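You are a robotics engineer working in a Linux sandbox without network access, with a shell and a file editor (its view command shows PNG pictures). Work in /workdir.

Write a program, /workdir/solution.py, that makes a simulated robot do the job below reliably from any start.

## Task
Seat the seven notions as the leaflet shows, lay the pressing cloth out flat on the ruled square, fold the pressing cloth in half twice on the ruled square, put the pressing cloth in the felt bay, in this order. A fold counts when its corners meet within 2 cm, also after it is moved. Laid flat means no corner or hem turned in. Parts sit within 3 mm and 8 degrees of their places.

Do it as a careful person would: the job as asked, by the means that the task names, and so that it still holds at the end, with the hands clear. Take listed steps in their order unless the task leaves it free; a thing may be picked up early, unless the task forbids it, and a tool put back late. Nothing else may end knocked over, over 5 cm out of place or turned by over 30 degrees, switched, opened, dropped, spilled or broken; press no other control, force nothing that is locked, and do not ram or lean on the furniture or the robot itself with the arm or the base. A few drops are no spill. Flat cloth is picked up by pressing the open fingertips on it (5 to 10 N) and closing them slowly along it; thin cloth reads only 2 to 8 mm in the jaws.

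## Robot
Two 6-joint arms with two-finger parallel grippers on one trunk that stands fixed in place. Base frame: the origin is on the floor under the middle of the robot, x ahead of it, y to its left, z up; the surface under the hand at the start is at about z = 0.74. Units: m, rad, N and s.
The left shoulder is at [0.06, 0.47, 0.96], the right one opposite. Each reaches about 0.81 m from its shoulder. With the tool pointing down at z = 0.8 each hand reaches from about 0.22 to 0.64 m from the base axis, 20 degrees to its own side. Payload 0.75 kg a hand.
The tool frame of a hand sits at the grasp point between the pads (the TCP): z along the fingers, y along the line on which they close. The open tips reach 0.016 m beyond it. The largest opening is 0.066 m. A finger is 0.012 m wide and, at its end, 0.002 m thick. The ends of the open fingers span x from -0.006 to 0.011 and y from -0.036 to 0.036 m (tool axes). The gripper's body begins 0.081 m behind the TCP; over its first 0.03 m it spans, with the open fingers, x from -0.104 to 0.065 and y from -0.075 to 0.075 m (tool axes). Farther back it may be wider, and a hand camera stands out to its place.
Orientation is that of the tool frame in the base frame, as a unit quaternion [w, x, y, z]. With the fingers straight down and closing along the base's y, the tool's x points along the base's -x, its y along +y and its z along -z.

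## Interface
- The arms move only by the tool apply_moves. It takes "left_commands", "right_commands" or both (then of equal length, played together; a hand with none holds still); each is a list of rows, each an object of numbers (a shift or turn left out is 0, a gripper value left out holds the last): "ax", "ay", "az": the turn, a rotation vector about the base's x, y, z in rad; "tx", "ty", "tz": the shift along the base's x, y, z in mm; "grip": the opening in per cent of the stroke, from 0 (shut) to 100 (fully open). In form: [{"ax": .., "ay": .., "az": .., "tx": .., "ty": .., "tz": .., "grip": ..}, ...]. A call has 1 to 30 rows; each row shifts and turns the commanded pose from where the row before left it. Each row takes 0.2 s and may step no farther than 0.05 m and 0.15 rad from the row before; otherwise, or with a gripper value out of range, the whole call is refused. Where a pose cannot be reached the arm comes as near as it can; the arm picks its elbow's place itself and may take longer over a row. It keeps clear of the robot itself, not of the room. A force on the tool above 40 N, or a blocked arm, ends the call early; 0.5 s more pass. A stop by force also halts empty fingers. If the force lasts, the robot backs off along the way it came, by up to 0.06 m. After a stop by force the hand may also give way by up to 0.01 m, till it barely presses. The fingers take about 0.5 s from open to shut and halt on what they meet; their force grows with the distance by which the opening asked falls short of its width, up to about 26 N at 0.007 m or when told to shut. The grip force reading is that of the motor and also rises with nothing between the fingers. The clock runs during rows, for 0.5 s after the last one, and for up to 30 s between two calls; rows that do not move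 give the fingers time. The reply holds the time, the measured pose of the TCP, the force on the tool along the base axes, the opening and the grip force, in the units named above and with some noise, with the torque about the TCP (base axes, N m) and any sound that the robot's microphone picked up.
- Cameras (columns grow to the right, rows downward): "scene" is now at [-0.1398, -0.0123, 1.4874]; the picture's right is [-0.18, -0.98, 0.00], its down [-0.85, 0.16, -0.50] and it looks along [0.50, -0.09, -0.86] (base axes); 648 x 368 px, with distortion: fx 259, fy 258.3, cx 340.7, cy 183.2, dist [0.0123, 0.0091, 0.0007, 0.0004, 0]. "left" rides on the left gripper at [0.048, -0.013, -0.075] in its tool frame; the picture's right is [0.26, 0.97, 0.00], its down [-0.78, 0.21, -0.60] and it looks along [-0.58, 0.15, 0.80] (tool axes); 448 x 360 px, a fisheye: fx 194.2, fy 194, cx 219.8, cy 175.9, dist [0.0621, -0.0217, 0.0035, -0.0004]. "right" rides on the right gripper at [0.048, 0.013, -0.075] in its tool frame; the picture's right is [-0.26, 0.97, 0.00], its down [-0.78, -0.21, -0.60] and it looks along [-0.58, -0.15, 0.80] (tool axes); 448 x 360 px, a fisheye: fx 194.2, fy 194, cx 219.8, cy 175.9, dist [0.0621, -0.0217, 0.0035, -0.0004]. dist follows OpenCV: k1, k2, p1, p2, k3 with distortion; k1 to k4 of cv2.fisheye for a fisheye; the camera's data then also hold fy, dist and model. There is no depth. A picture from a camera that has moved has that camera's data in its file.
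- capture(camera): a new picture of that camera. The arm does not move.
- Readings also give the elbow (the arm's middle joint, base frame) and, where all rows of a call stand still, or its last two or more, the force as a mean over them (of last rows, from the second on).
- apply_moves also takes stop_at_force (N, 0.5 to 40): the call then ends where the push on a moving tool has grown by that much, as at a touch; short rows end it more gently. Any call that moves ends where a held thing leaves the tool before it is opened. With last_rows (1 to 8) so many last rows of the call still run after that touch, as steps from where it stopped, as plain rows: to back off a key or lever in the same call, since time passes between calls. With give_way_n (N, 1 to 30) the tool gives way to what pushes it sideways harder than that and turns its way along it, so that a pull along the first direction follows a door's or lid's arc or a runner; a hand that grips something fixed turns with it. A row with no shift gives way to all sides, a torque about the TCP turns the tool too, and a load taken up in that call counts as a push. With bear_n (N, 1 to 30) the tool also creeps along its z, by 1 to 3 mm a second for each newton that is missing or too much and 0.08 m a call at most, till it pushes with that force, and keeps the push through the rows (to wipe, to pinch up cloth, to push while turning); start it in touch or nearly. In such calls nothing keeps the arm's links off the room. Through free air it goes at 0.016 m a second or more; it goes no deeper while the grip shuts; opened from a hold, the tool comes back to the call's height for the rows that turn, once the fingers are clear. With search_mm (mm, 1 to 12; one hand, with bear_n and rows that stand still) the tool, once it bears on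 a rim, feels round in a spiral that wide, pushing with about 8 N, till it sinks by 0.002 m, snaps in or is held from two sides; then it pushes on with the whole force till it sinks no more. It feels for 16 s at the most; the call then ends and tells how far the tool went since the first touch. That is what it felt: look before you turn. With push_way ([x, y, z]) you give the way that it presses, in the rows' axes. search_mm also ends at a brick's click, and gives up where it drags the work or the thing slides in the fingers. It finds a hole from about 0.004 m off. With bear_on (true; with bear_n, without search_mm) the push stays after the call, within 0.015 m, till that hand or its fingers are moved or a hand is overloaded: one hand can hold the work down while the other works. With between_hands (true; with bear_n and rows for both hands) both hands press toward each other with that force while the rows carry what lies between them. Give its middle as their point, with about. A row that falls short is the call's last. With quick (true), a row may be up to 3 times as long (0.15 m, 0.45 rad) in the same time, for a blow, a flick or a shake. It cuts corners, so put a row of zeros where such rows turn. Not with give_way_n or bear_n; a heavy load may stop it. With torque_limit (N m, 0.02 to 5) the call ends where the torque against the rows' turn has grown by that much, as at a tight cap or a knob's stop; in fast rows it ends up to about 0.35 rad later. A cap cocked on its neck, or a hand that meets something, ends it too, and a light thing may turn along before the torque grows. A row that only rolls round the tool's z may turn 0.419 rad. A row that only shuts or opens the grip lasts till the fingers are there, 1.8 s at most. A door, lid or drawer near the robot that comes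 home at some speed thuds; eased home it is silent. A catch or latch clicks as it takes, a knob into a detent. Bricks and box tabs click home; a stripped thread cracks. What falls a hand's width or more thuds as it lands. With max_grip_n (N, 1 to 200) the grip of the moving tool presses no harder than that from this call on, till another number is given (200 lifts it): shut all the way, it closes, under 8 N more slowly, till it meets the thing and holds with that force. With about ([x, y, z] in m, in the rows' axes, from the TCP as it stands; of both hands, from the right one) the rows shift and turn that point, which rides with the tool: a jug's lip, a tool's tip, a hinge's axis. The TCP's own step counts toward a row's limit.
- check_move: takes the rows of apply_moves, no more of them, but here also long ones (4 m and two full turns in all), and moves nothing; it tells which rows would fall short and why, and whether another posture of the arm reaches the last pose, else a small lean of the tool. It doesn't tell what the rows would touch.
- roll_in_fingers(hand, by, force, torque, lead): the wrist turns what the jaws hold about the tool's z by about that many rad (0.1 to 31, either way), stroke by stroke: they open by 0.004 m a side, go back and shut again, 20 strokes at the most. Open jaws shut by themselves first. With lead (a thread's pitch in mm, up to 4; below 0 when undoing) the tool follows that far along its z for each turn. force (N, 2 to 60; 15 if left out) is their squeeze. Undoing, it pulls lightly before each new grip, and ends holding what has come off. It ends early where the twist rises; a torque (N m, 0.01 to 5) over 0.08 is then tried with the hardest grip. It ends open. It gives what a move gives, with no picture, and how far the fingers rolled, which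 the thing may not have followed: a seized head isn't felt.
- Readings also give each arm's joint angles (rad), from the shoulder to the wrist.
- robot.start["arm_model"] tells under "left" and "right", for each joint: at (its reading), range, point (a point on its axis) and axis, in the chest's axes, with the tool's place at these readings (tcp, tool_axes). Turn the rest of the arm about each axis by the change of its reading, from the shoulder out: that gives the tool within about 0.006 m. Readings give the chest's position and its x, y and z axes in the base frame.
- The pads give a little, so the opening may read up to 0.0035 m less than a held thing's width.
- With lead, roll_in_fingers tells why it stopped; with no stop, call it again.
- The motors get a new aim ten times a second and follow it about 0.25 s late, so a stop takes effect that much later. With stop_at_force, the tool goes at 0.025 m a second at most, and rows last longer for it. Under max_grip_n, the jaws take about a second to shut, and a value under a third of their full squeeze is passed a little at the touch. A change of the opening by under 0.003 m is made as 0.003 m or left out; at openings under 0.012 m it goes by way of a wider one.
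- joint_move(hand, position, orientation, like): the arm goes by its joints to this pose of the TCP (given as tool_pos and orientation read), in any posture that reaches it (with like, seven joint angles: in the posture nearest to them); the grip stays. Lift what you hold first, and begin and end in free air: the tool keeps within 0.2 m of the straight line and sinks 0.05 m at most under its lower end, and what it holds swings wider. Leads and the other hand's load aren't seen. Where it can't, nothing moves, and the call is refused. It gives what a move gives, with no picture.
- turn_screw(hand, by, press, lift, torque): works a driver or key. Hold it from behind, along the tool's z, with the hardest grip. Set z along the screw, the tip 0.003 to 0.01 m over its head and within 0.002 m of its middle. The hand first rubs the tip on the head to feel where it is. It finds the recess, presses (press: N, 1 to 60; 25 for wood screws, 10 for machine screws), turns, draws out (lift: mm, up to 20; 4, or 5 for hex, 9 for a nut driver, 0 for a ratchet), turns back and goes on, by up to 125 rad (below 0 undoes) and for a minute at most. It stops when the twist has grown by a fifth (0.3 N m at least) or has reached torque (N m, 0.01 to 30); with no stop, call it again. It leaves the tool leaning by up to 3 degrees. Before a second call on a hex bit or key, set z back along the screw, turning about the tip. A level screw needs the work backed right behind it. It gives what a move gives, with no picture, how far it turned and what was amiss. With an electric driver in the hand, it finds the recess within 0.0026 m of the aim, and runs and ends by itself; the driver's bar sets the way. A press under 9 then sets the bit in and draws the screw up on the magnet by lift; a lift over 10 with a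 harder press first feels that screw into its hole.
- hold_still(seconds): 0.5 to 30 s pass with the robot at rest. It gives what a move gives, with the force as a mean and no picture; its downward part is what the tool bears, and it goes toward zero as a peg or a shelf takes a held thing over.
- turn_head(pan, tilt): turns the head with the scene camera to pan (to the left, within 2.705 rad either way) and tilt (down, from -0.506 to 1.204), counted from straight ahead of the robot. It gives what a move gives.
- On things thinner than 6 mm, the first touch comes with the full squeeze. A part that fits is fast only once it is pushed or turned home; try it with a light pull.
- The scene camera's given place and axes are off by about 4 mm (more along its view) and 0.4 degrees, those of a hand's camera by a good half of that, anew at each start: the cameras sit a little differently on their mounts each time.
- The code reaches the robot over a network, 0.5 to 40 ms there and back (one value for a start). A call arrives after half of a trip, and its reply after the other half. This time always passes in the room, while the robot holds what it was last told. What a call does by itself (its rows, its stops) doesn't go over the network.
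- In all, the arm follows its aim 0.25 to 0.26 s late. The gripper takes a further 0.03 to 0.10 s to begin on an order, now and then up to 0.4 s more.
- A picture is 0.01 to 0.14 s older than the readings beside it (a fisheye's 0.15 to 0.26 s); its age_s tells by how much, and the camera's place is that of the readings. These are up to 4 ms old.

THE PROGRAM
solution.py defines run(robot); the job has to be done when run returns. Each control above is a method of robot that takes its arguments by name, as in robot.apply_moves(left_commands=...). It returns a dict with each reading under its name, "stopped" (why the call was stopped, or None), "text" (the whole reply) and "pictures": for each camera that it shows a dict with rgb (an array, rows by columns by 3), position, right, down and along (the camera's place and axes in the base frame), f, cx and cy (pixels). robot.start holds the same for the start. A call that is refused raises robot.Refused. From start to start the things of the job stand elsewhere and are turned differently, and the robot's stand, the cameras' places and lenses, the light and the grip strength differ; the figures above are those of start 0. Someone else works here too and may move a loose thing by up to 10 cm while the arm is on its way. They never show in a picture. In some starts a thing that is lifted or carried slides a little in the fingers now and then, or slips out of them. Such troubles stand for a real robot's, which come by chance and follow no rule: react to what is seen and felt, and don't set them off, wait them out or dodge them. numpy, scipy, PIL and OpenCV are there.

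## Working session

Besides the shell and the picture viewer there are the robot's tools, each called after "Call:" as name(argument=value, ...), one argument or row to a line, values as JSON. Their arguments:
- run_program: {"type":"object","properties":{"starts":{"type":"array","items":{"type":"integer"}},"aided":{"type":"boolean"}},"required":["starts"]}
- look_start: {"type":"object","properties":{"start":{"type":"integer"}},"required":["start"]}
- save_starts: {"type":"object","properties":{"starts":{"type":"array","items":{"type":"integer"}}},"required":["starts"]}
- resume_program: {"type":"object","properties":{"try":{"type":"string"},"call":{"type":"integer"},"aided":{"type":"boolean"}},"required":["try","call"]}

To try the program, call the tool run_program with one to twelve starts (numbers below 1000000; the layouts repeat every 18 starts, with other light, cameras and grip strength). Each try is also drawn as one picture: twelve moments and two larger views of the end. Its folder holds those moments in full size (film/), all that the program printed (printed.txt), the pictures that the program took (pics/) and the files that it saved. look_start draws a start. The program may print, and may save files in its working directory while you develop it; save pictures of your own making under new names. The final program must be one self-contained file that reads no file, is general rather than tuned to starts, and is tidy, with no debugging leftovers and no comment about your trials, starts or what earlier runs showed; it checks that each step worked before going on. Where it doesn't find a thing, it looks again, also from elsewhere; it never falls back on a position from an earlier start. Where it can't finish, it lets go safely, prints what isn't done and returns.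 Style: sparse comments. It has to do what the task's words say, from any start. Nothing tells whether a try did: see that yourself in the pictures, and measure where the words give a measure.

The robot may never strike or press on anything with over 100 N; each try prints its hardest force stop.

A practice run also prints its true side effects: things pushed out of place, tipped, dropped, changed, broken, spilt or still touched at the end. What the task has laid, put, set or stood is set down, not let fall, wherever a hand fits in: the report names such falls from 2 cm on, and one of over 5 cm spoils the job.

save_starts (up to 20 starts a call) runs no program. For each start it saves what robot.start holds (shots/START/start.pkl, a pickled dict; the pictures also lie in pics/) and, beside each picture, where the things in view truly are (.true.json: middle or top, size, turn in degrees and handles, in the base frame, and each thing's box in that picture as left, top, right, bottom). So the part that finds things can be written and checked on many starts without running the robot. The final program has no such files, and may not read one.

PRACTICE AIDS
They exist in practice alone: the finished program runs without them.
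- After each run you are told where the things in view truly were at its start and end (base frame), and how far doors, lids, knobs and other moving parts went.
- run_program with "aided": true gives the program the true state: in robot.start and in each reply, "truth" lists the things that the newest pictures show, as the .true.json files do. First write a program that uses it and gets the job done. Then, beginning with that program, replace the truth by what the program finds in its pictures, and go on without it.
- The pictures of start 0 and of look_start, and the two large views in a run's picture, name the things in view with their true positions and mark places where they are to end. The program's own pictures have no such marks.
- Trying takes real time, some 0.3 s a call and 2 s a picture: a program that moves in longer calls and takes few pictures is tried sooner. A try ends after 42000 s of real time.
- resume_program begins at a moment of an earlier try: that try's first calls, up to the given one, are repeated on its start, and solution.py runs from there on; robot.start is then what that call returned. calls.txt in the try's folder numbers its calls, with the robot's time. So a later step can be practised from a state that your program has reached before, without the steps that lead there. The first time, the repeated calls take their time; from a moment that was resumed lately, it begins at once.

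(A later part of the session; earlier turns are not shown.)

View /workdir/view/a.png

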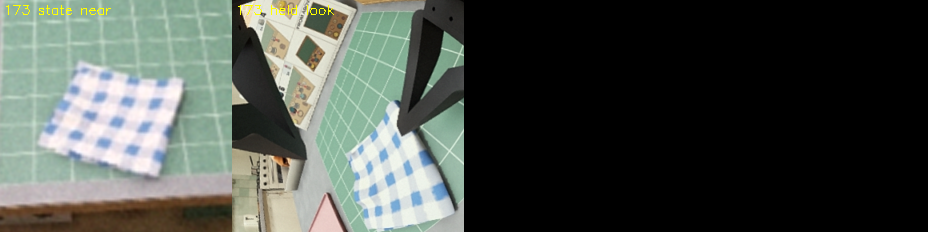

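```bash
cd /workdir && sed -i 's/tip=close_map(rig,R,0.006).hem_near(tip,left);/seen=close_map(rig,R,0.006).hem_near(tip-0.025*ahead,left); BRIEF.append(f"seen {seen is not None and (seen-tip)@left}"); tip=tip if seen is None else seen+0.025*ahead;/' e81.py && ./p.sh e81.py 173 'Q=dict()'; sed -n 1,128p src/d_cloth_sight.py
```

```text
CLOTH = 0.3
CHECK = CLOTH / 8
BAND = 0.0165
UNMATCHED = 1.1


def tints(rgb):
    """How green and how blue each pixel is, whatever its brightness."""
    r, g, b = np.moveaxis(rgb, -1, 0)
    level = (r + g + b) / 3 + 10
    return (g - (r + b) / 2) / level, (b - r) / level


def soft_step(x, width):
    return 0.5 + 0.5 * np.tanh(x / width)


def stripes(u, width):
    """1 on the gingham's blue bands; u runs from a hem that begins with a white one."""
    return soft_step(BAND / 2 - np.abs(wrap(u + BAND / 2, CHECK)), width)


def find_checks(view, mat):
    """Where the cloth's blue checks lie, on the ruled square or off it."""
    plan = Plan(mat.p[0] + np.array([-0.25, 0.3]), mat.p[1] + np.array([-0.56, 0.7]), 0.003, TABLE + 0.008)
    rgb = plan.draw(view, blur(view.rgb, 0.6))
    blue, level = tints(rgb)[1].astype(np.float32), rgb.mean(-1)
    blue = np.where(level > 0.4 * np.median(level), np.maximum(blue, 0), 0).astype(np.float32)
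    checks = (cv2.morphologyEx(blue, cv2.MORPH_TOPHAT, disc(6)) > 0.17) & (blue > 0.22)
    checks &= cv2.dilate(level, disc(5)) > 1.1 * np.median(level)
    count, parts = cv2.connectedComponents(cv2.dilate(checks.astype(np.uint8), disc(6)))
    spots = cv2.connectedComponents(checks.astype(np.uint8))[1]
    votes = [0] + [len(np.unique(spots[checks & (parts == i)])) for i in range(1, count)]
    return plan.points[checks & (parts == np.argmax(votes))] if max(votes) >= 6 else None


def pink_tray_edge(view, mat):
    """How far left of the middle of the ruled square the notions tray begins."""
    plan = Plan(mat.p[0] + np.array([-0.17, 0.02]), mat.p[1] + np.array([0.12, 0.27]), 0.002, TABLE + 0.01)
    green, blue = tints(plan.draw(view, blur(view.rgb, 0.8)))
    pink = cv2.morphologyEx((green / 2 + 0.75 * blue < -0.06).astype(np.uint8), cv2.MORPH_OPEN, disc(4)) > 0
    return min(mat.local(plan.points[pink])[:, 1], default=0.27) - 0.003


class Corner:
    """Where two hems meet; blue tells for each whether it begins with a blue band."""

    def __init__(self, p, hems, blue=(0, 0), misfit=0.0):
        self.p, self.hems, self.blue, self.misfit = p, hems, blue, misfit
        self.inward = unit(unit(hems).sum(0))
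        self.tip = p

    @property
    def short(self):
        return (self.tip - self.p) @ self.inward

    def next_to(self, other):
        return max(self.misfit, other.misfit) < UNMATCHED and (sum(self.blue) + sum(other.blue)) % 2 == 1


class ClothMap:
    """The cloth on the ruled square, seen from above; free is the span of y that the trays leave uncovered."""

    def __init__(self, view, mat, cell=0.0015, height=0.001, free=(-1, 1)):
        self.view, self.mat = view, mat
        self.plan = plan = Plan(mat.p[0] + np.array([-0.24, 0.24]), mat.p[1] + np.array([-0.25, 0.25]), cell, TABLE + height)
        rgb = plan.draw(view, blur(view.rgb, 0.5))
        green, blue = tints(rgb)
        level = rgb.mean(-1)
        local = mat.local(plan.points)
        self.on_mat = (np.abs(local[..., :2]) < MAT / 2 - 0.003).all(-1) & (free[0] < local[..., 1]) & (local[..., 1] < free[1])
        bare = self.on_mat & (green > 0.11) & (level > 50)
        bright, tint = (np.median(level[bare]), np.median(green[bare])) if bare.sum() > 100 else (150, 0.16)
        self.seen = cv2.erode((level > np.where(blue > 0.35, 0.22, 0.42) * bright).astype(np.uint8), disc(2)) > 0
        unruled = cv2.morphologyEx(np.where(self.seen, green, 0).astype(np.float32), cv2.MORPH_CLOSE, disc(2))
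        self.cover = np.clip((0.75 - unruled / tint) / 0.55, 0, 1)
        self.blue = np.clip(blue * self.cover, -0.1, 1).astype(np.float32)
        checks = (self.blue > 0.25) & self.seen & (self.cover > 0.5)
        beyond = cv2.dilate(checks.astype(np.uint8), disc(int(0.02 / cell))) > 0
        mask = np.where(self.on_mat, self.cover > 0.5, beyond) & self.seen
        count, parts = cv2.connectedComponents(cv2.morphologyEx(mask.astype(np.uint8), cv2.MORPH_OPEN, disc(2)))
        votes = np.bincount(parts[checks & self.on_mat], minlength=count) * (np.arange(count) > 0)
        self.mask = ndimage.binary_fill_holes((votes > 0.15 * votes.max())[parts])
        self.area = self.mask.sum() * cell ** 2
        self.layers = np.dstack([self.cover, self.blue, self.seen, self.seen & self.on_mat]).astype(np.float32)
        rim = self.mask & ~ndimage.binary_erosion(self.mask)
        self.rim = plan.points[rim & ndimage.binary_erosion(self.seen & self.on_mat, iterations=2)]
        self.enclosed = len(self.rim) / max(rim.sum(), 1)

    def sheet(self):
        """The four corners of spread or folded cloth: near left, near right, far right, far left."""
        if self.area < 0.012:
            return None
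        box = cv2.boxPoints(cv2.minAreaRect((1e3 * self.plan.points[self.mask][:, :2]).astype(np.float32))) / 1e3
        box = np.c_[box, np.full(4, self.plan.z)]
        box = box[np.argsort([(bearing(self.mat.R.T @ (p - box.mean(0))) - np.pi / 2) % (2 * np.pi) for p in box])]
        guesses = [Corner(p, unit([box[(i + 1) % 4] - p, box[i - 1] - p]), misfit=np.inf) for i, p in enumerate(box)]
        return [self.square_corner(guess) or guess for guess in guesses]

    def dent(self, corners):
        """How far the outline strays inside the straight sides between these corners."""
        sides = np.float32([1e3 * corner.p[:2] for corner in corners])
        return max(cv2.pointPolygonTest(sides, tuple(1e3 * p[:2]), True) for p in self.rim) / 1e3

    def square_corner(self, guess, start=0.035):
        """Where the hems near a guessed corner would meet, and the tip that the cloth has there."""
        p, hems = guess.p, unit(guess.hems)
        for band in (0.04, 0.02, 0.012):
            along = np.linalg.solve(hems[:, :2].T, (self.rim - p)[:, :2].T)
            lines = []
            for u, v in (along, along[::-1]):
                near = (u > start) & (u < start + 0.08) & (np.abs(v) < band) & (v < u - 0.01)
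                if near.sum() < 8 or np.ptp(u[near]) < 0.02:
                    return None
                slope = np.cov(u[near], v[near])[0, 1] / (np.var(u[near]) + 0.007 ** 2)
                lines.append((slope, v[near].mean() - slope * u[near].mean()))
            (a, b), (c, d) = lines
            p = p + np.linalg.solve([[1, -c], [-a, 1]], [d, b]) @ hems
            hems = unit(np.array([[1, a], [c, 1]]) @ hems)
        corner = Corner(p, hems)
        corner.tip = self.tip(corner, 0.07)
        return None if corner.tip is None else corner

    def tip(self, corner, within):
        """The outline's outermost point near a corner."""
        near = self.rim[length(self.rim - corner.p) < within]
        depth = near @ corner.inward
        return near[depth < depth.min() + 0.002].mean(0) if len(near) > 5 else None
```

Call:
resume_program(
  try="173_start11",
  call=678,
  aided=true,
)

```text
start 11: the program ran to its end; ended at 1124 s after 35 calls; force stops 0; side effects: none; picture: runs/174_start11/film.png
truly, at the start (base frame, m): blue cotton reel middle [0.467, 0.17, 0.764], turned -87.0 degrees; red cotton reel middle [0.444, 0.344, 0.764], turned 172.0 degrees; black cotton reel middle [0.424, 0.225, 0.764], turned -81.0 degrees; tailors thimble middle [0.491, 0.253, 0.755], turned -68.0 degrees; round tape measure middle [0.346, 0.37, 0.755], turned 33.0 degrees; little pincushion middle [0.398, 0.175, 0.763], turned 92.0 degrees; chalk pen middle [0.521, 0.198, 0.772], turned 148.0 degrees; pressing cloth middle [0.62, 0.341, 0.756], its own corners [[0.573, 0.446, 0.741], [0.56, 0.3, 0.74], [0.678, 0.287, 0.741], [0.689, 0.436, 0.741]], 30% lying open; ruled square top [0.5, -0.08, 0.74], turned -90.0 degrees; felt bay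 top [0.575, -0.415, 0.748], turned -90.0 degrees; pink notions tray middle [0.412, 0.264, 0.746], turned -87.0 degrees
truly, at the end (base frame, m): blue cotton reel middle [0.418, -0.325, 0.768], turned -159.0 degrees; red cotton reel middle [0.417, -0.385, 0.768], turned 36.0 degrees; black cotton reel middle [0.418, -0.445, 0.768], turned -145.0 degrees; tailors thimble middle [0.417, -0.506, 0.759], turned 178.0 degrees; round tape measure middle [0.359, -0.335, 0.759], turned -92.0 degrees; little pincushion middle [0.358, -0.42, 0.767], turned 28.0 degrees; chalk pen middle [0.358, -0.5, 0.78], turned 57.0 degrees; pressing cloth middle [0.587, -0.437, 0.753], its own corners [[0.662, -0.374, 0.751], [0.653, -0.365, 0.749], [0.66, -0.381, 0.756], [0.664, -0.37, 0.759]], 26% lying open; ruled square top [0.5, -0.08, 0.74], turned -90.0 degrees; felt bay top [0.571, -0.415, 0.748], turned -90.0 degrees; wooden fitting tray middle [0.506, -0.415, 0.758], turned -90.0 degrees; pink notions tray middle [0.412, 0.264, 0.746], turned -87.0 degrees
yaw -19
seen False
17 shut [[2,1,3],[-1,0,1],[-7,-4,9],[5,4,11]] gap 14 w 3.4 top 26
22 wall [[2,0,1],[-4,3,1],[-2,-8,10],[4,5,8]] gap 14 w 3.1 top 67
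26 down [[2,-1,3],[-6,7,1],[0,-8,8],[4,3,11]] gap 17 w 3.1 top 47
35 laid [[2,-2,3],[-7,8,1],[0,-8,8],[4,2,11]] gap 18 w 16.4 top 34
```

```bash
cd /workdir && grep "stop\|state" runs/174*/log.txt | cut -c1-150; python3 tr2.py 174 'held|state (near|wall|laid)' 4 0.8
```

```text
state at 1076.4 1076.4
```

View /workdir/view/a.png

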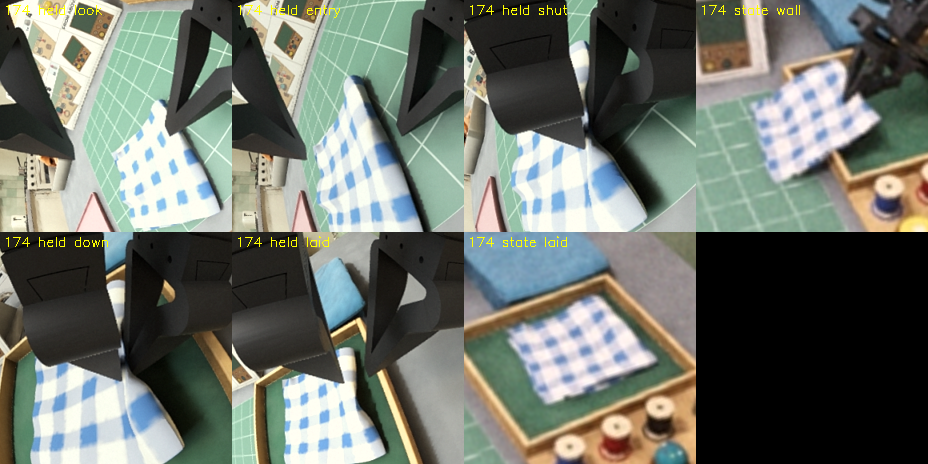

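```bash
cd /workdir && python3 - <<'E'
s=open('e81.py').read()
s=s.replace("hem_near(tip-0.025*ahead,left)","outermost(tip-0.025*ahead,left,0.02)").replace("seen+0.025*ahead","tip+left*((seen-tip)@left)")
s=s.replace("[R.pose.shifted(UP*0.025-0.01*left),at(0.18,K['high'],0,0.01),at(0.08,K['high'])]","[R.pose.shifted(UP*0.025-0.01*left)]+([at(0.27,0.15),at(0.16,0.15),at(0.11,0.12),at(0.07,0.08)] if K.get('hang') else [at(0.18,K['high'],0,0.01),at(0.08,K['high'])])")
s=s.replace("at(-0.04,0.035),at(-0.065,K['z'])","at(-0.04,0.04),at(K['end'],K['z'])").replace("at(-0.065,K['z'],w)","at(K['end'],K['z'],w)").replace("K=dict(","K=dict(end=-0.065,")
s=s.replace("rel('shut'); ","").replace("; rel('down',0.008)","").replace("keep('held entry',rig.look(R))","")
s+="""    p=rig.tray(BAY+[0.05,0,0]); rig.go(R,R.over(p+[0.03,0,0.06],np.pi*0.6),width=OPENING); keep('held side',rig.look(R))
"""
open('e81.py','w').write(s)
E
./p.sh e81.py 173 'Q=dict(along=0.78,lean=0.78,end=-0.04)'
```

```text
(no output)
```

Call:
resume_program(
  try="173_start11",
  call=678,
  aided=true,
)

```text
start 11: the program ran to its end; ended at 1133 s after 39 calls; force stops 0; side effects: none; picture: runs/175_start11/film.png
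truly, at the start (base frame, m): blue cotton reel middle [0.467, 0.17, 0.764], turned -87.0 degrees; red cotton reel middle [0.444, 0.344, 0.764], turned 172.0 degrees; black cotton reel middle [0.424, 0.225, 0.764], turned -81.0 degrees; tailors thimble middle [0.491, 0.253, 0.755], turned -68.0 degrees; round tape measure middle [0.346, 0.37, 0.755], turned 33.0 degrees; little pincushion middle [0.398, 0.175, 0.763], turned 92.0 degrees; chalk pen middle [0.521, 0.198, 0.772], turned 148.0 degrees; pressing cloth middle [0.62, 0.341, 0.756], its own corners [[0.573, 0.446, 0.741], [0.56, 0.3, 0.74], [0.678, 0.287, 0.741], [0.689, 0.436, 0.741]], 30% lying open; ruled square top [0.5, -0.08, 0.74], turned -90.0 degrees; felt bay top [0.575, -0.415, 0.748], turned -90.0 degrees; pink notions tray middle [0.412, 0.264, 0.746], turned -87.0 degrees
truly, at the end (base frame, m): blue cotton reel middle [0.418, -0.325, 0.768], turned -159.0 degrees; red cotton reel middle [0.417, -0.385, 0.768], turned 36.0 degrees; black cotton reel middle [0.418, -0.445, 0.768], turned -145.0 degrees; tailors thimble middle [0.417, -0.506, 0.759], turned 178.0 degrees; round tape measure middle [0.359, -0.335, 0.759], turned -92.0 degrees; little pincushion middle [0.358, -0.42, 0.767], turned 28.0 degrees; chalk pen middle [0.358, -0.5, 0.78], turned 57.0 degrees; pressing cloth middle [0.596, -0.421, 0.753], its own corners [[0.672, -0.352, 0.753], [0.664, -0.352, 0.749], [0.668, -0.367, 0.754], [0.672, -0.351, 0.759]], 27% lying open; ruled square top [0.5, -0.08, 0.74], turned -90.0 degrees; felt bay top [0.571, -0.415, 0.748], turned -90.0 degrees; wooden fitting tray middle [0.506, -0.415, 0.758], turned -90.0 degrees; folded blue t-shirt middle [0.805, -0.47, 0.771], turned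 -89.0 degrees; folded blue t-shirt middle [0.815, -0.466, 0.75], turned -91.0 degrees; leaflet middle [0.834, -0.084, 0.873], turned -99.0 degrees; pink notions tray middle [0.412, 0.264, 0.746], turned -87.0 degrees
yaw -18
seen 0.0042375229101869845
21 wall [[3,3,1],[-3,1,1],[-4,-9,11],[4,5,9]] gap 17 w 6.5 top 69
33 laid [[3,4,5],[-5,4,1],[-1,-12,6],[3,4,11]] gap 17 w 15.8 top 35
```

```bash
cd /workdir && ./p.sh e81.py 173 'Q=dict(along=0.55,lean=0.78,end=-0.04,hang=1)'
```

```text
(no output)
```

Call:
resume_program(
  try="173_start11",
  call=678,
  aided=true,
)

```text
start 11: the program ran to its end; ended at 1134 s after 39 calls; force stops 0; side effects: none; picture: runs/176_start11/film.png
truly, at the start (base frame, m): blue cotton reel middle [0.467, 0.17, 0.764], turned -87.0 degrees; red cotton reel middle [0.444, 0.344, 0.764], turned 172.0 degrees; black cotton reel middle [0.424, 0.225, 0.764], turned -81.0 degrees; tailors thimble middle [0.491, 0.253, 0.755], turned -68.0 degrees; round tape measure middle [0.346, 0.37, 0.755], turned 33.0 degrees; little pincushion middle [0.398, 0.175, 0.763], turned 92.0 degrees; chalk pen middle [0.521, 0.198, 0.772], turned 148.0 degrees; pressing cloth middle [0.62, 0.341, 0.756], its own corners [[0.573, 0.446, 0.741], [0.56, 0.3, 0.74], [0.678, 0.287, 0.741], [0.689, 0.436, 0.741]], 30% lying open; ruled square top [0.5, -0.08, 0.74], turned -90.0 degrees; felt bay top [0.575, -0.415, 0.748], turned -90.0 degrees; pink notions tray middle [0.412, 0.264, 0.746], turned -87.0 degrees
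truly, at the end (base frame, m): blue cotton reel middle [0.418, -0.325, 0.768], turned -159.0 degrees; red cotton reel middle [0.417, -0.385, 0.768], turned 36.0 degrees; black cotton reel middle [0.418, -0.445, 0.768], turned -145.0 degrees; tailors thimble middle [0.417, -0.506, 0.759], turned 178.0 degrees; round tape measure middle [0.359, -0.335, 0.759], turned -92.0 degrees; little pincushion middle [0.358, -0.42, 0.767], turned 28.0 degrees; chalk pen middle [0.358, -0.5, 0.78], turned 57.0 degrees; pressing cloth middle [0.586, -0.411, 0.752], its own corners [[0.662, -0.339, 0.754], [0.655, -0.346, 0.749], [0.658, -0.356, 0.755], [0.661, -0.344, 0.759]], 27% lying open; ruled square top [0.5, -0.08, 0.74], turned -90.0 degrees; felt bay top [0.571, -0.415, 0.748], turned -90.0 degrees; wooden fitting tray middle [0.506, -0.415, 0.758], turned -90.0 degrees; folded blue t-shirt middle [0.805, -0.47, 0.771], turned -89.0 degrees; folded blue t-shirt middle [0.815, -0.466, 0.75], turned -91.0 degrees; leaflet middle [0.834, -0.084, 0.873], turned -99.0 degrees; pink notions tray middle [0.412, 0.264, 0.746], turned -87.0 degrees
yaw -18
seen -0.0011358590064648798
21 wall [[8,4,2],[-7,-16,1],[0,3,11],[0,10,1]] gap 26 w 2.8 top 112
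33 laid [[3,7,6],[-4,0,1],[-1,-10,7],[2,2,11]] gap 17 w 16.4 top 25
```

```bash
cd /workdir && grep "stop" runs/17[56]*/log.txt | cut -c1-150; python3 tr2.py 175,176 'held (down|side)|state (wall|laid)' 4 0.8
```

```text
(no output)
```

View /workdir/view/a.png

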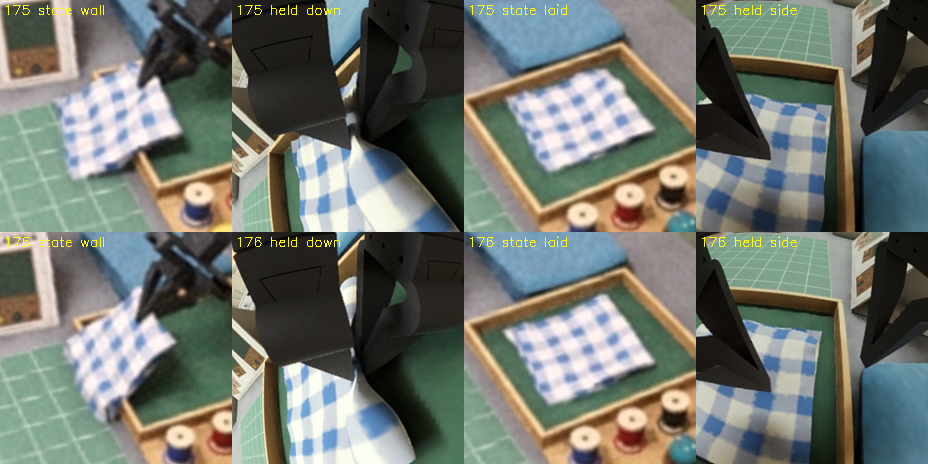

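```bash
cd /workdir && cat st.py; for s in 40 44 48 50; do echo "-- $s"; ./lg.sh 167 $s seated 17 150 | tail -n +3; done; cat > t_fl.py <<'E'
from dev import *
ims=[]
for r in sys.argv[1].split(','):
    V=views(r); i=[k for k,v in enumerate(V) if v.tag=='state pair'][0]; n=0
    for v in V[i:]:
        if v.tag=='state pair' and n==0 or (('smooth' in v.tag and not v.fisheye) and n==1) or (v.tag=='state' and n<=2):
            ims.append(label(topview(v,v.mat.p[0]+np.array([-.21,.21]),v.mat.p[1]+np.array([-.21,.21]),0.0016),r[9:]+' '+v.tag)); n+=1
            if v.tag=='state': break
show('a',montage(ims,int(sys.argv[2]),1.0))
E
python3 t_fl.py 167_start40,167_start48,167_start50 5
```

```text
from dev import *
# st.py RUN[,RUN..] tagprefix cols px : top views of the kept scene pictures with that tag, true corners marked
ims=[]; px=int(sys.argv[4]) if len(sys.argv)>4 else 200
for r in sys.argv[1].split(','):
    r,*calls=r.split(':')
    for v in views(r):
        if v.fisheye or not v.tag.startswith(sys.argv[2]) or (calls and str(v.call) not in calls[0].split('+')): continue
        plan=Plan(v.mat.p[0]+np.array([-0.24,0.24]),v.mat.p[1]+np.array([-0.24,0.24]),0.48/px,TABLE+0.003)
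        im=np.ascontiguousarray(np.clip(plan.draw(v),0,255).astype(np.uint8))
        if 'pressing cloth' in v.truth:
            C=np.array(v.truth['pressing cloth']['own_corners'])+v.mat.p-v.truth['ruled square']['top']
            for k,c in enumerate(plan.index(C)): cv2.circle(im,tuple(int(x) for x in c.round()),3,[(255,0,0),(255,160,0)][k%2],1)
        ims.append(label(np.ascontiguousarray(im[::-1,::-1]),f'{r[-3:]} {v.call}'))
show('a',montage(ims,int(sys.argv[3]),1.0))
-- 40
478 shift_cloth None [0.0,24.4]
488 shift_cloth None [0.0,0.0]
491 choose_pair ([([-96,153],(0,0),0.5),([70,146],(0,1),0.45)],([0.,0.,0.])) [0.0,0.0]
499 pinch right [ 60. 124. 2.] yaw 63 lean 19 drift [-8. 1. 8.] w 0.0017 True
510 pinch left [-71. 135. 0.] yaw -73 lean 0 drift [-3. 2. 15.] w 0.0017 True
510 take_two_corners True [1.7,1.7]
515 lay_out True [1.7,1.7]
532 close_look ([-147,106],15) [66.1,0.0]
545 sweep_out None [12.6,0.0]
551 close_look ([-154,124],24) [66.1,0.0]
564 sweep_out None [13.4,0.0]
570 close_look ([-164,106],15) [65.8,0.0]
 570 t 892.1 flat
 [[125,141,12],[-131,113,1],[-167,-138,1],[129,-151,1]] top 12 []
 area 0.914 20 [([-155,132],28),([-167,-138],3),([131,-153],3),([120,131],-12)]
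-- 44
489 shift_cloth None [0.0,24.7]
499 shift_cloth None [0.0,0.0]
508 shift_cloth None [0.0,0.0]
511 choose_pair ([([-71,155],(0,0),0.51),([114,79],(0,1),0.28)],([0.,0.,0.])) [0.0,0.0]
522 pinch right [97. 64. 0.] yaw 42 lean 0 drift [-2. -3. 16.] w 0.0019 True
534 pinch left [-68. 141. 0.] yaw -75 lean 0 drift [-1. -2. 19.] w 0.0019 True
534 take_two_corners True [1.9,1.9]
 [call 539 stop] stopped in row 7 (left hand): the force on the tool passed its limit at 40 N (the readings are from after the stop); the commanded po
539 lay_out False [1.5,1.9]
 542 t 816.8 hang
 [[120,136,15],[-152,90,22],[-115,-192,1],[141,-149,16]] top 26 []
545 choose_pair ([([-137,109],(0,0),1.47),([128,132],(0,0),1.1)],([0.,0.,0.])) [0.0,0.0]
555 pinch right [108. 115. 1.] yaw 51 lean 8 drift [-3. -1. 9.] w 0.0015 True
567 pinch left [-116. 81. 1.] yaw -52 lean 11 drift [-3. -1. 20.] w 0.0019 True
567 take_two_corners True [1.9,1.5]
-- 48
519 shift_cloth None [0.0,25.1]
529 shift_cloth None [0.0,0.0]
538 shift_cloth None [0.0,0.0]
541 choose_pair ([([-69,157],(0,0),0.44),([123,71],(0,1),0.26)],([0.,0.,0.])) [0.0,0.0]
552 pinch right [104. 57. 0.] yaw 38 lean 0 drift [-2. 1. 18.] w 0.0016 True
564 pinch left [-67. 143. 0.] yaw -77 lean 0 drift [ 3. 3. 18.] w 0.0014 True
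564 take_two_corners True [1.4,1.6]
569 lay_out True [1.4,1.6]
587 close_look ([-125,99],11) [65.9,0.0]
600 sweep_out None [12.8,0.0]
606 close_look ([-154,129],24) [65.9,0.0]
619 sweep_out None [12.8,0.0]
625 close_look ([-157,128],20) [65.9,0.0]
 625 t 933.1 flat
 [[132,133,2],[-155,109,13],[-146,-158,1],[147,-148,1]] top 15 []
-- 50
506 shift_cloth None [0.0,24.7]
515 shift_cloth None [0.0,0.0]
524 shift_cloth None [0.0,0.0]
527 choose_pair ([([-85,177],(0,0),0.42),([134,102],(0,1),0.3)],([0.,0.,0.])) [0.0,0.0]
538 pinch right [115. 85. 0.] yaw 47 lean 4 drift [-1. 6. 19.] w 0.0016 True
550 pinch left [-79. 169. 0.] yaw -67 lean 0 drift [ 2. 4. 18.] w 0.0016 True
550 take_two_corners True [1.6,1.6]
555 lay_out True [1.4,1.6]
573 close_look ([-135,112],16) [65.7,0.0]
586 sweep_out None [13.1,0.0]
592 close_look ([-143,118],9) [65.9,0.0]
 592 t 880.3 flat
 [[152,122,3],[-144,113,15],[-139,-183,1],[157,-168,1]] top 15 []
 area 1.043 14 [([-148,119],11),([-152,-208],0),([161,-168],2),([145,117],-6)]
595 choose_pair ([([-142,117],(1,0),0.51),([156,123],(0,0),0.39)],([0.,0.,0.])) [65.9,0.0]
```

View /workdir/view/a.png

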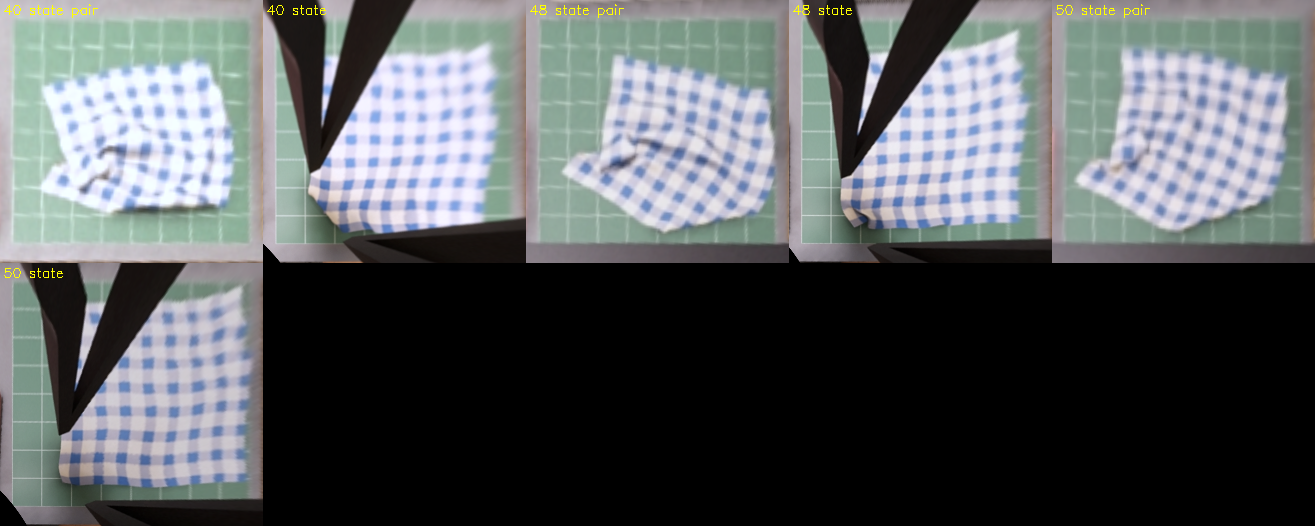

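```bash
cd /workdir && cp -r src bak_src_176 && grep -n "def make_room" -A14 src/*.py | cut -d- -f3- ; grep -n "def twist_to" -A8 src/a_geometry.py; grep -n "^def flat_pose" -A3 src/a_geometry.py; grep -n "^def find_tray" -A22 src/*.py | cut -d- -f3-; grep -n "^def seat_notions" -A40 src/f_notions.py | cut -d- -f2-; cat > t_enc.py <<'E'
from dev import *
for d in sorted(glob.glob(f'runs/{sys.argv[1]}_*')):
    r=d[5:]; S=pickle.load(open(d+'/log.pkl','rb'))[1]; y,free=S[max(S)]['room']; V=[v for v in views(r) if not v.fisheye and 'smooth' in v.tag or v.tag=='state' and not v.fisheye]
    v=V[0]; c=ClothMap(v,v.mat,free=free); C=c.sheet()
    print(r,round(y,3),round(free[1],3),round(c.enclosed,2),(1e3*(v.mat.local(np.mean([k.p for k in C],0))[:2]-[max(0.412-v.mat.p[0],-0.008),y])).round(),round(np.degrees(bearing(lengthwise(C)))),round(c.area/.09,2))
E
python3 t_enc.py 167
```

```text
src/f_notions.py:387:def make_room(rig, notions):
    """Notes where the two trays stand, and moves the cloth's place aside if one is on the ruled square."""
    left = pink_tray_edge(survey(rig).view, rig.mat)
    right = rig.mat.local(rig.tray(lattice([-0.18, 0.18], [0.125], [0])))[:, 1].max()
    rig.fixtures = tray_solids(rig.tray, notions) + [Solid(rig.mat, [-0.22, left, 0], [0.05, left + 0.26, 0.013])]
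    rig.free, middle = (right + 0.01, left - 0.008), (left + right) / 2
    rig.cloth_y = np.clip(np.clip(0, min(right + 0.18, middle), max(left - 0.175, middle)), -0.02, 0.035)
75:    def twist_to(self, other):
76-        return np.r_[other.p - self.p, turn_between(self.R, other.R)]
77-
78-
79-def flat_pose(x, y, yaw, z=TABLE):
80-    return Pose([x, y, z], turn(UP * yaw))
81-
82-
83-class Solid:
79:def flat_pose(x, y, yaw, z=TABLE):
80-    return Pose([x, y, z], turn(UP * yaw))
81-
82-
src/f_notions.py:266:def find_tray(rig, notions):
    if rig.right.width < 0.002:
        rig.let_go([rig.right], OPENING, 1)
    if not any(look_at_tray(rig, notions)[1] for _ in lookouts(rig, rig.right)):
        raise Failed("the fitting tray was not found")


def off_seat(rig, notion, notions):
    """Where the held notion's foot is from its seat and how much it tilts, with the seat's place; None if unseen."""
    tray = look_at_tray(rig, notions, notion)[1]
    if tray is None:
        return None
    seat = tray(notion.seat)
    return notion.pose.p - seat, length(np.cross(notion.pose.R[:, 2], tray.R[:, 2])), seat


def line_up(rig, notion, notions, yaw, aim):
    """Brings the held notion to this offset from its seat and gives the seat's place; None if that is not near."""
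    for _ in range(4):
        seen = off_seat(rig, notion, notions)
        if seen is None or length((seen[0] - aim)[:2]) > 0.015:
            return None
        off, tilt, seat = seen
358:def seat_notions(rig):
    notions = the_notions()
    find_tray(rig, notions)
    for notion in notions:
        near, relayed = None, False
        for _ in range(10):
            if notion.pose is None:
                find_notions(rig, notions, near)
            if notion.pose is None:
                break
            notion.tab = None
            arm = rig.right if length(rig.right.lean_to_reach(notion.pose.p + UP * 0.03)) == 0 else rig.left
            if relayed or (arm is rig.right and notion.cue is not yellow and plan_seating(rig, notion, obstacles(rig, notions, notion))):
                arm, relayed = rig.right, False
                if seat_notion(rig, notion, notions):
                    break
            else:
                relayed = hand_over(rig, arm, notion, notions)
            if not relayed and notion.hold is not None and holds(arm, notion):
                relayed = stand_at_relay(rig, arm, notion, obstacles(rig, notions, notion))
            if not relayed:
                near, notion.pose = arm.pose.p, None
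            if arm is rig.right and not relayed:
                find_tray(rig, notions)
        if not notion.seated:
            raise Failed(f"the {notion.name} could not be seated")
    return notions


def make_room(rig, notions):
    """Notes where the two trays stand, and moves the cloth's place aside if one is on the ruled square."""
    left = pink_tray_edge(survey(rig).view, rig.mat)
    right = rig.mat.local(rig.tray(lattice([-0.18, 0.18], [0.125], [0])))[:, 1].max()
    rig.fixtures = tray_solids(rig.tray, notions) + [Solid(rig.mat, [-0.22, left, 0], [0.05, left + 0.26, 0.013])]
    rig.free, middle = (right + 0.01, left - 0.008), (left + right) / 2
    rig.cloth_y = np.clip(np.clip(0, min(right + 0.18, middle), max(left - 0.175, middle)), -0.02, 0.035)
167_start38 0.0 0.211 1.0 [-64. -14.] 7 0.51
167_start39 0.0 0.189 1.0 [-70. -15.] 8 0.49
167_start40 0.0 0.195 0.87 [-45.  37.] 12 0.81
167_start42 0.0 0.193 0.99 [-75. -16.] 3 0.49
167_start44 0.0 0.189 0.61 [23. 50.] -6 1.0
167_start45 0.0 0.185 1.0 [-73.  -9.] 2 0.51
167_start46 0.0 0.191 1.0 [-73. -13.] 6 0.51
167_start48 0.0 0.191 0.47 [63. 88.] -7 0.79
167_start49 0.0 0.183 1.0 [-75. -14.] 4 0.5
167_start50 0.0 0.189 0.91 [17. 11.] -7 0.98
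167_start51 0.0 0.187 1.0 [-75. -19.] 1 0.51
167_start53 0.0 0.222 1.0 [-68.  -0.] 6 0.5
```

```bash
cd /workdir && python3 - <<'E'
s=open('src/h_fold.py').read()
a=s.index('class Page:'); b=s.index('    def is_held(self):')
s=s[:a]+'''class SideGrip:
    """Hands that point in from their own sides and take cloth by its faces, with one finger under it."""

    LEANS = {"left": 1.0, "right": 1.08}
    SHUT_LEAN = 0.82

    def __init__(self, rig, arms, ahead):
        self.rig, self.ahead = rig, ahead
        self.inward = {arm: arm.side * np.cross(ahead, UP) for arm in arms}

    def leaning(self, arm, tip, lean, width=0.0, page=0.0, swing=0.0):
        """The pose with the lower fingertip at tip, rolled over by the angle page and swung ahead."""
        R = turn(UP * arm.side * swing) @ tool_axes(bearing(self.ahead) + arm.side * page, lean * self.inward[arm][:2])
        return Pose(tip + R[:, 1] * np.sign(R[2, 1]) * width / 2 - R @ [0, 0, TIP], R)

    def under(self, edges, depth, z, width=OPENING):
        return {arm: self.leaning(arm, edges[arm] + depth * way + UP * z,
                                  np.interp(width, [0.01, OPENING], [self.SHUT_LEAN, self.LEANS[arm.name]]), width)
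                for arm, way in self.inward.items()}

    def scoop(self, edges, entry):
        rig, widths = self.rig, np.linspace(OPENING, 0, 15)[1:]
        rig.move(self.under(edges, -0.016, 0.009), 0.02)
        rig.settle(self.under(edges, -0.01, entry[0][1] + 0.0005), 0.001)
        for depth, z in entry:
            rig.move(self.under(edges, depth, z), 0.003)
        rig.settle(self.under(edges, depth, z), 0.003)
        poses = [self.under(edges, depth, z + (OPENING - width) * 0.1, width) for width in widths]
        rig.play({arm: [pose[arm] for pose in poses] for arm in edges}, dict.fromkeys(edges, widths))
        rig.grip(dict.fromkeys(edges, 0.0))

    def give_up(self):
        self.rig.let_go(self.inward, 0.016, 2)
        self.rig.move({arm: [arm.pose.shifted(UP * z - way * out) for out, z in ((0.035, 0.004), (0.04, 0.07))]
                       for arm, way in self.inward.items()}, 0.008)


class Page(SideGrip):
    """Takes the near end of the strip from both sides and turns it onto the far end."""

    FROM_END = 0.017
    ENTRY = [(0.003, 0.003), (0.009, 0.003), (0.009, 0.008), (0.018, 0.0035)]
    ARCH = 0.024

    def raise_end(self, near):
        """Arches the end, which then stays clear of the mat."""
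        rig = self.rig
        spots = {arm: (near[arm] + 0.014 * way, self.ahead, bearing(way)) for arm, way in self.inward.items()}
        pinch_edge(rig, spots, 0.057, self.ARCH, 0.55, 4.0, TWO_LAYERS)
        rig.move({arm: arm.pose.shifted(UP * 0.004) for arm in rig.arms}, 0.004)
        rig.let_go(rig.arms, self.ARCH + 0.02, 2)
        lift(rig, *rig.arms)

    def take(self, near):
        edges = {arm: p + (0.014 + self.FROM_END) * self.ahead for arm, p in near.items()}
        hover(self.rig, self.under(edges, -0.02, 0))
        for arm, way in self.inward.items():
            tip = close_map(self.rig, arm).outermost(edges[arm] - self.FROM_END * self.ahead, unit(2 * self.ahead + way), 0.04)
            if tip is None:
                return False
            edges[arm] = at_height(tip - 0.003 * way, TABLE) + self.FROM_END * self.ahead
        self.scoop(edges, self.ENTRY)
        return True

'''+s[b:]
a=s.index('    def give_up(self):\n        rig = self.rig'); b=s.index('    def landing(')
s=s[:a]+s[b:]
s=s.replace("page = Page(rig, ahead)","page = Page(rig, rig.arms, ahead)").replace('''    if page.is_held():
        return page.turn_onto(ends)''','''    if page.is_held():
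        rig.folded_side = -ahead
        return page.turn_onto(ends)''')
a=s.index('def turn_folded')
s=s[:a]+'''def slide_folded(rig, start, end, angle=0.0):
    """Slides folded cloth under the right hand's open fingers and then turns it."""
    def at(p, yaw):
        poses = [touching(at_height(p, TABLE + 0.002), yaw, lean) for lean in np.arange(0, 0.75, 0.01)]
        return next((pose for pose in poses if arm.reaches(pose, REACH - 0.008)), poses[-1])

    arm = rig.right
    yaw, end = arm.outward(start), at_height(end, TABLE + 0.002)
    path = [at(p, yaw) for p in np.linspace(start, end, int(length(end - start) / 0.007) + 2)]
    path += [touching(end, yaw + angle * t, 0) for t in np.linspace(0, 1, int(abs(angle) / 0.08) + 1)[1:]]
    hover(rig, {arm: path[0]})
    done = press(rig, {arm: path[0]}, {arm: OPENING}) and rig.play({arm: path}, loads=6.0)
    lift(rig, arm)
    return done
'''
s=s.replace('''    corners = cloth.sheet()
    ahead = lengthwise(corners)
    page =''','''    corners = cloth.sheet()
    ahead, too_near = lengthwise(corners), 0.262 - min(corner.p[0] for corner in corners)
    if too_near > 0.014:
        return slide_folded(rig, middle_of(corners) + 0.04 * ahead, middle_of(corners) + (0.05 + too_near) * ahead)
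    page =''')
s=s.replace("centre = at_height(np.mean([corner.p for corner in corners], 0), TABLE)","centre = middle_of(corners)")
s=s.replace('''def lengthwise(corners):
    return unit(corners[2].p + corners[3].p - corners[0].p - corners[1].p)


''','').replace("FOUR_LAYERS = 0.003\n","")
open('src/h_fold.py','w').write(s)

s=open('src/g_cloth.py').read()
s=s.replace('''def smooth(rig):''','''def middle_of(corners):
    return at_height(np.mean([corner.p for corner in corners], 0), TABLE)


def lengthwise(corners):
    return unit(corners[2].p + corners[3].p - corners[0].p - corners[1].p)


def square_up(rig, cloth):
    """Slides the spread cloth to its place under two fingertips; False if it lies there already."""
    corners = cloth.sheet()
    now = Pose(middle_of(corners), turn(UP * bearing(lengthwise(corners))))
    twist = now.twist_to(cloth_place(rig))
    if length(twist[:2]) < (0.025 if cloth.enclosed > 0.93 else 0.01) and abs(twist[5]) < 0.12:
        return False
    draw_along(rig, {arm: [fingertip(arm, now.nudged(1.1 * t * twist)([0, arm.side * (0.115 + min(0.004, 0.02 * t)), 0]))
                           for t in np.linspace(0, 1, 20)] for arm in rig.arms})
    return True


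def smooth(rig):''')
s=s.replace('''    swept = np.zeros(4)
    while True:''','''    swept, slides = np.zeros(4), 0
    while True:''').replace('''        if corners is None or cloth.area < 0.8 * CLOTH ** 2:
            return None
''','''        if corners is None or cloth.area < 0.72 * CLOTH ** 2:
            return None
        if slides < 3 and square_up(rig, cloth):
            slides += 1
            continue
''')
s=s.replace('''    return carry_hem(rig, [(way * (start + x), z, inward, half) for x, z in path], 0.014) and half == HALF_HOLD''','''    carry_hem(rig, [(way * (start + x), z, inward, half) for x, z in path], 0.014)
    return half == HALF_HOLD and all(tip_of(arm)[2] < TABLE + 0.04 for arm in rig.arms)''')
open('src/g_cloth.py','w').write(s)

s=open('src/i_job.py').read()
a=s.index('def stow'); b=s.index('def run(')
s=s[:a]+'''def take_by_fold(rig, cloth):
    """Takes all four layers at the middle of the fold, which lies on the right."""
    arm, corners = rig.right, cloth.sheet()
    grip = SideGrip(rig, [arm], lengthwise(corners))
    edge, left = at_height(0.47 * corners[1].p + 0.53 * corners[2].p, TABLE), grip.inward[arm]
    hover(rig, grip.under({arm: edge}, -0.02, 0))
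    seen = close_map(rig, arm, 0.006).outermost(edge - 0.025 * grip.ahead, left, 0.02)
    if seen is None or abs((seen - edge) @ left) > 0.016:
        return False
    grip.scoop({arm: edge + left * ((seen - edge) @ left)}, [(0.006, 0.002), (0.012, 0.002), (0.019, 0.003)])
    if arm.width < 0.002:
        grip.give_up()
        return False
    return True


def lay_in_bay(rig):
    """Draws the cloth by its fold over the wall of the bay, so that the loose corners trail and stay flat."""
    def at(y, z, width=0.0):
        return grip.leaning(arm, rig.tray(BAY + [0, y, z]), 0.76, width)

    arm, left = rig.right, rig.tray.R[:, 1]
    grip, widths = SideGrip(rig, [arm], rig.tray.R[:, 0]), np.linspace(0, 0.016, 4)[1:]
    rig.move({arm: [arm.pose.shifted(UP * 0.025 - 0.01 * left), at(0.19, 0.06), at(0.08, 0.06), at(0, 0.05), at(-0.05, 0.035),
                    at(-0.045, 0.009)]}, 0.009)
    rig.play({arm: [at(-0.045, 0.009, width) for width in widths]}, {arm: widths})
    rig.let_go([arm], widths[-1], 1)
    rig.move({arm: [arm.pose.shifted(UP * 0.015 - 0.02 * left), arm.pose.shifted(UP * 0.08 - 0.06 * left)]}, 0.008)


def lies_in_bay(rig):
    checks = find_checks(survey(rig).view, rig.mat)
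    return checks is not None and (np.abs(rig.tray.local(checks) - BAY)[:, :2] < BAY_SIZE / 2).all()


def stow(rig, cloth, notions):
    draw_taut(rig, cloth)
    for _ in range(6):
        cloth = survey(rig)
        if not lies_as(cloth, QUARTER, 2):
            break
        corners = cloth.sheet()
        fold = bearing(rig.folded_side) + wrap(bearing(lengthwise(corners)) - bearing(rig.folded_side), np.pi / 2)
        angle = wrap(bearing(-rig.tray.R[:, 1]) - fold)
        goal = rig.mat([min(0.425 - rig.mat.p[0], 0.02), rig.cloth_y + 0.035, 0])
        if abs(angle) > 0.3 or length(middle_of(corners) - goal) > 0.035:
            slide_folded(rig, middle_of(corners), goal, angle + np.clip(angle / 2, -0.3, 0.3))
            rig.folded_side = -rig.tray.R[:, 1]
            continue
        find_tray(rig, notions)
        if take_by_fold(rig, cloth):
            lay_in_bay(rig)
            if lies_in_bay(rig):
                return True
    return False


'''+s[b:]
s=s.replace("def lies_as(cloth, shape):","def lies_as(cloth, shape, leeway=1):").replace("0.88 < cloth.area / (np.prod(shape) * CLOTH ** 2) < 1.1","abs(cloth.area / (np.prod(shape) * CLOTH ** 2) - 0.99) < 0.11 * leeway").replace(".max() < 0.028)",".max() < 0.028 * leeway)")
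s=s.replace("""    for _ in range(3):
        if cloth is None or not lies_as""","""    for _ in range(5):
        if cloth is None or not lies_as""")
open('src/i_job.py','w').write(s)

s=open('e70.py').read()
s=s.replace("take_folded","take_by_fold square_up")
a=s.index("def told("); b=s.index("wrap_fn('lies_as'")
s=s[:a]+'''def told(r,c,sh,lee=1):
    if LAST.get('told') is not c and sh!=WHOLE: LAST['told']=c; note({STRIP:'f1',TURNED_STRIP:'turn',QUARTER:'f2' if lee==1 else 'q'}[sh],r); shape()
    elif not r: print('   not',sh)
'''+s[b:]
a=s.index("def peek("); b=s.index("wrap_fn('landing',lambda *a")
s=s[:a]+"def draw_taut(rig,cloth):\n    if Q.get('taut'): _dt(rig,cloth)\n"+s[b:]
s=s.replace("C=c.sheet(); LOG[-1]['tag']='state'; print('    area',round(c.area/0.09,3),","C=c.sheet(); [d for d in LOG if not d['fisheye']][-1]['tag']='state'; print('    area',round(c.area/0.09,3),round(c.enclosed,2),")
s=s.replace("wrap_fn('stow',lambda r,*a:note('stowed',r))","wrap_fn('stow',lambda r,*a:(note('stowed',r),LOG[-1].update(tag='state laid')))")
open('e70.py','w').write(s)
E
grep -n "def nudged" -A3 src/a_geometry.py; ./p.sh e70.py '' 'Q=dict(rounds=2,brief=1)'; python3 -m pyflakes solution.py 2>/dev/null | head
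```

```text
69:    def nudged(self, twist):
70-        return Pose(self.p + twist[:3], turn(twist[3:]) @ self.R)
71-
72-    def shifted(self, shift):
```

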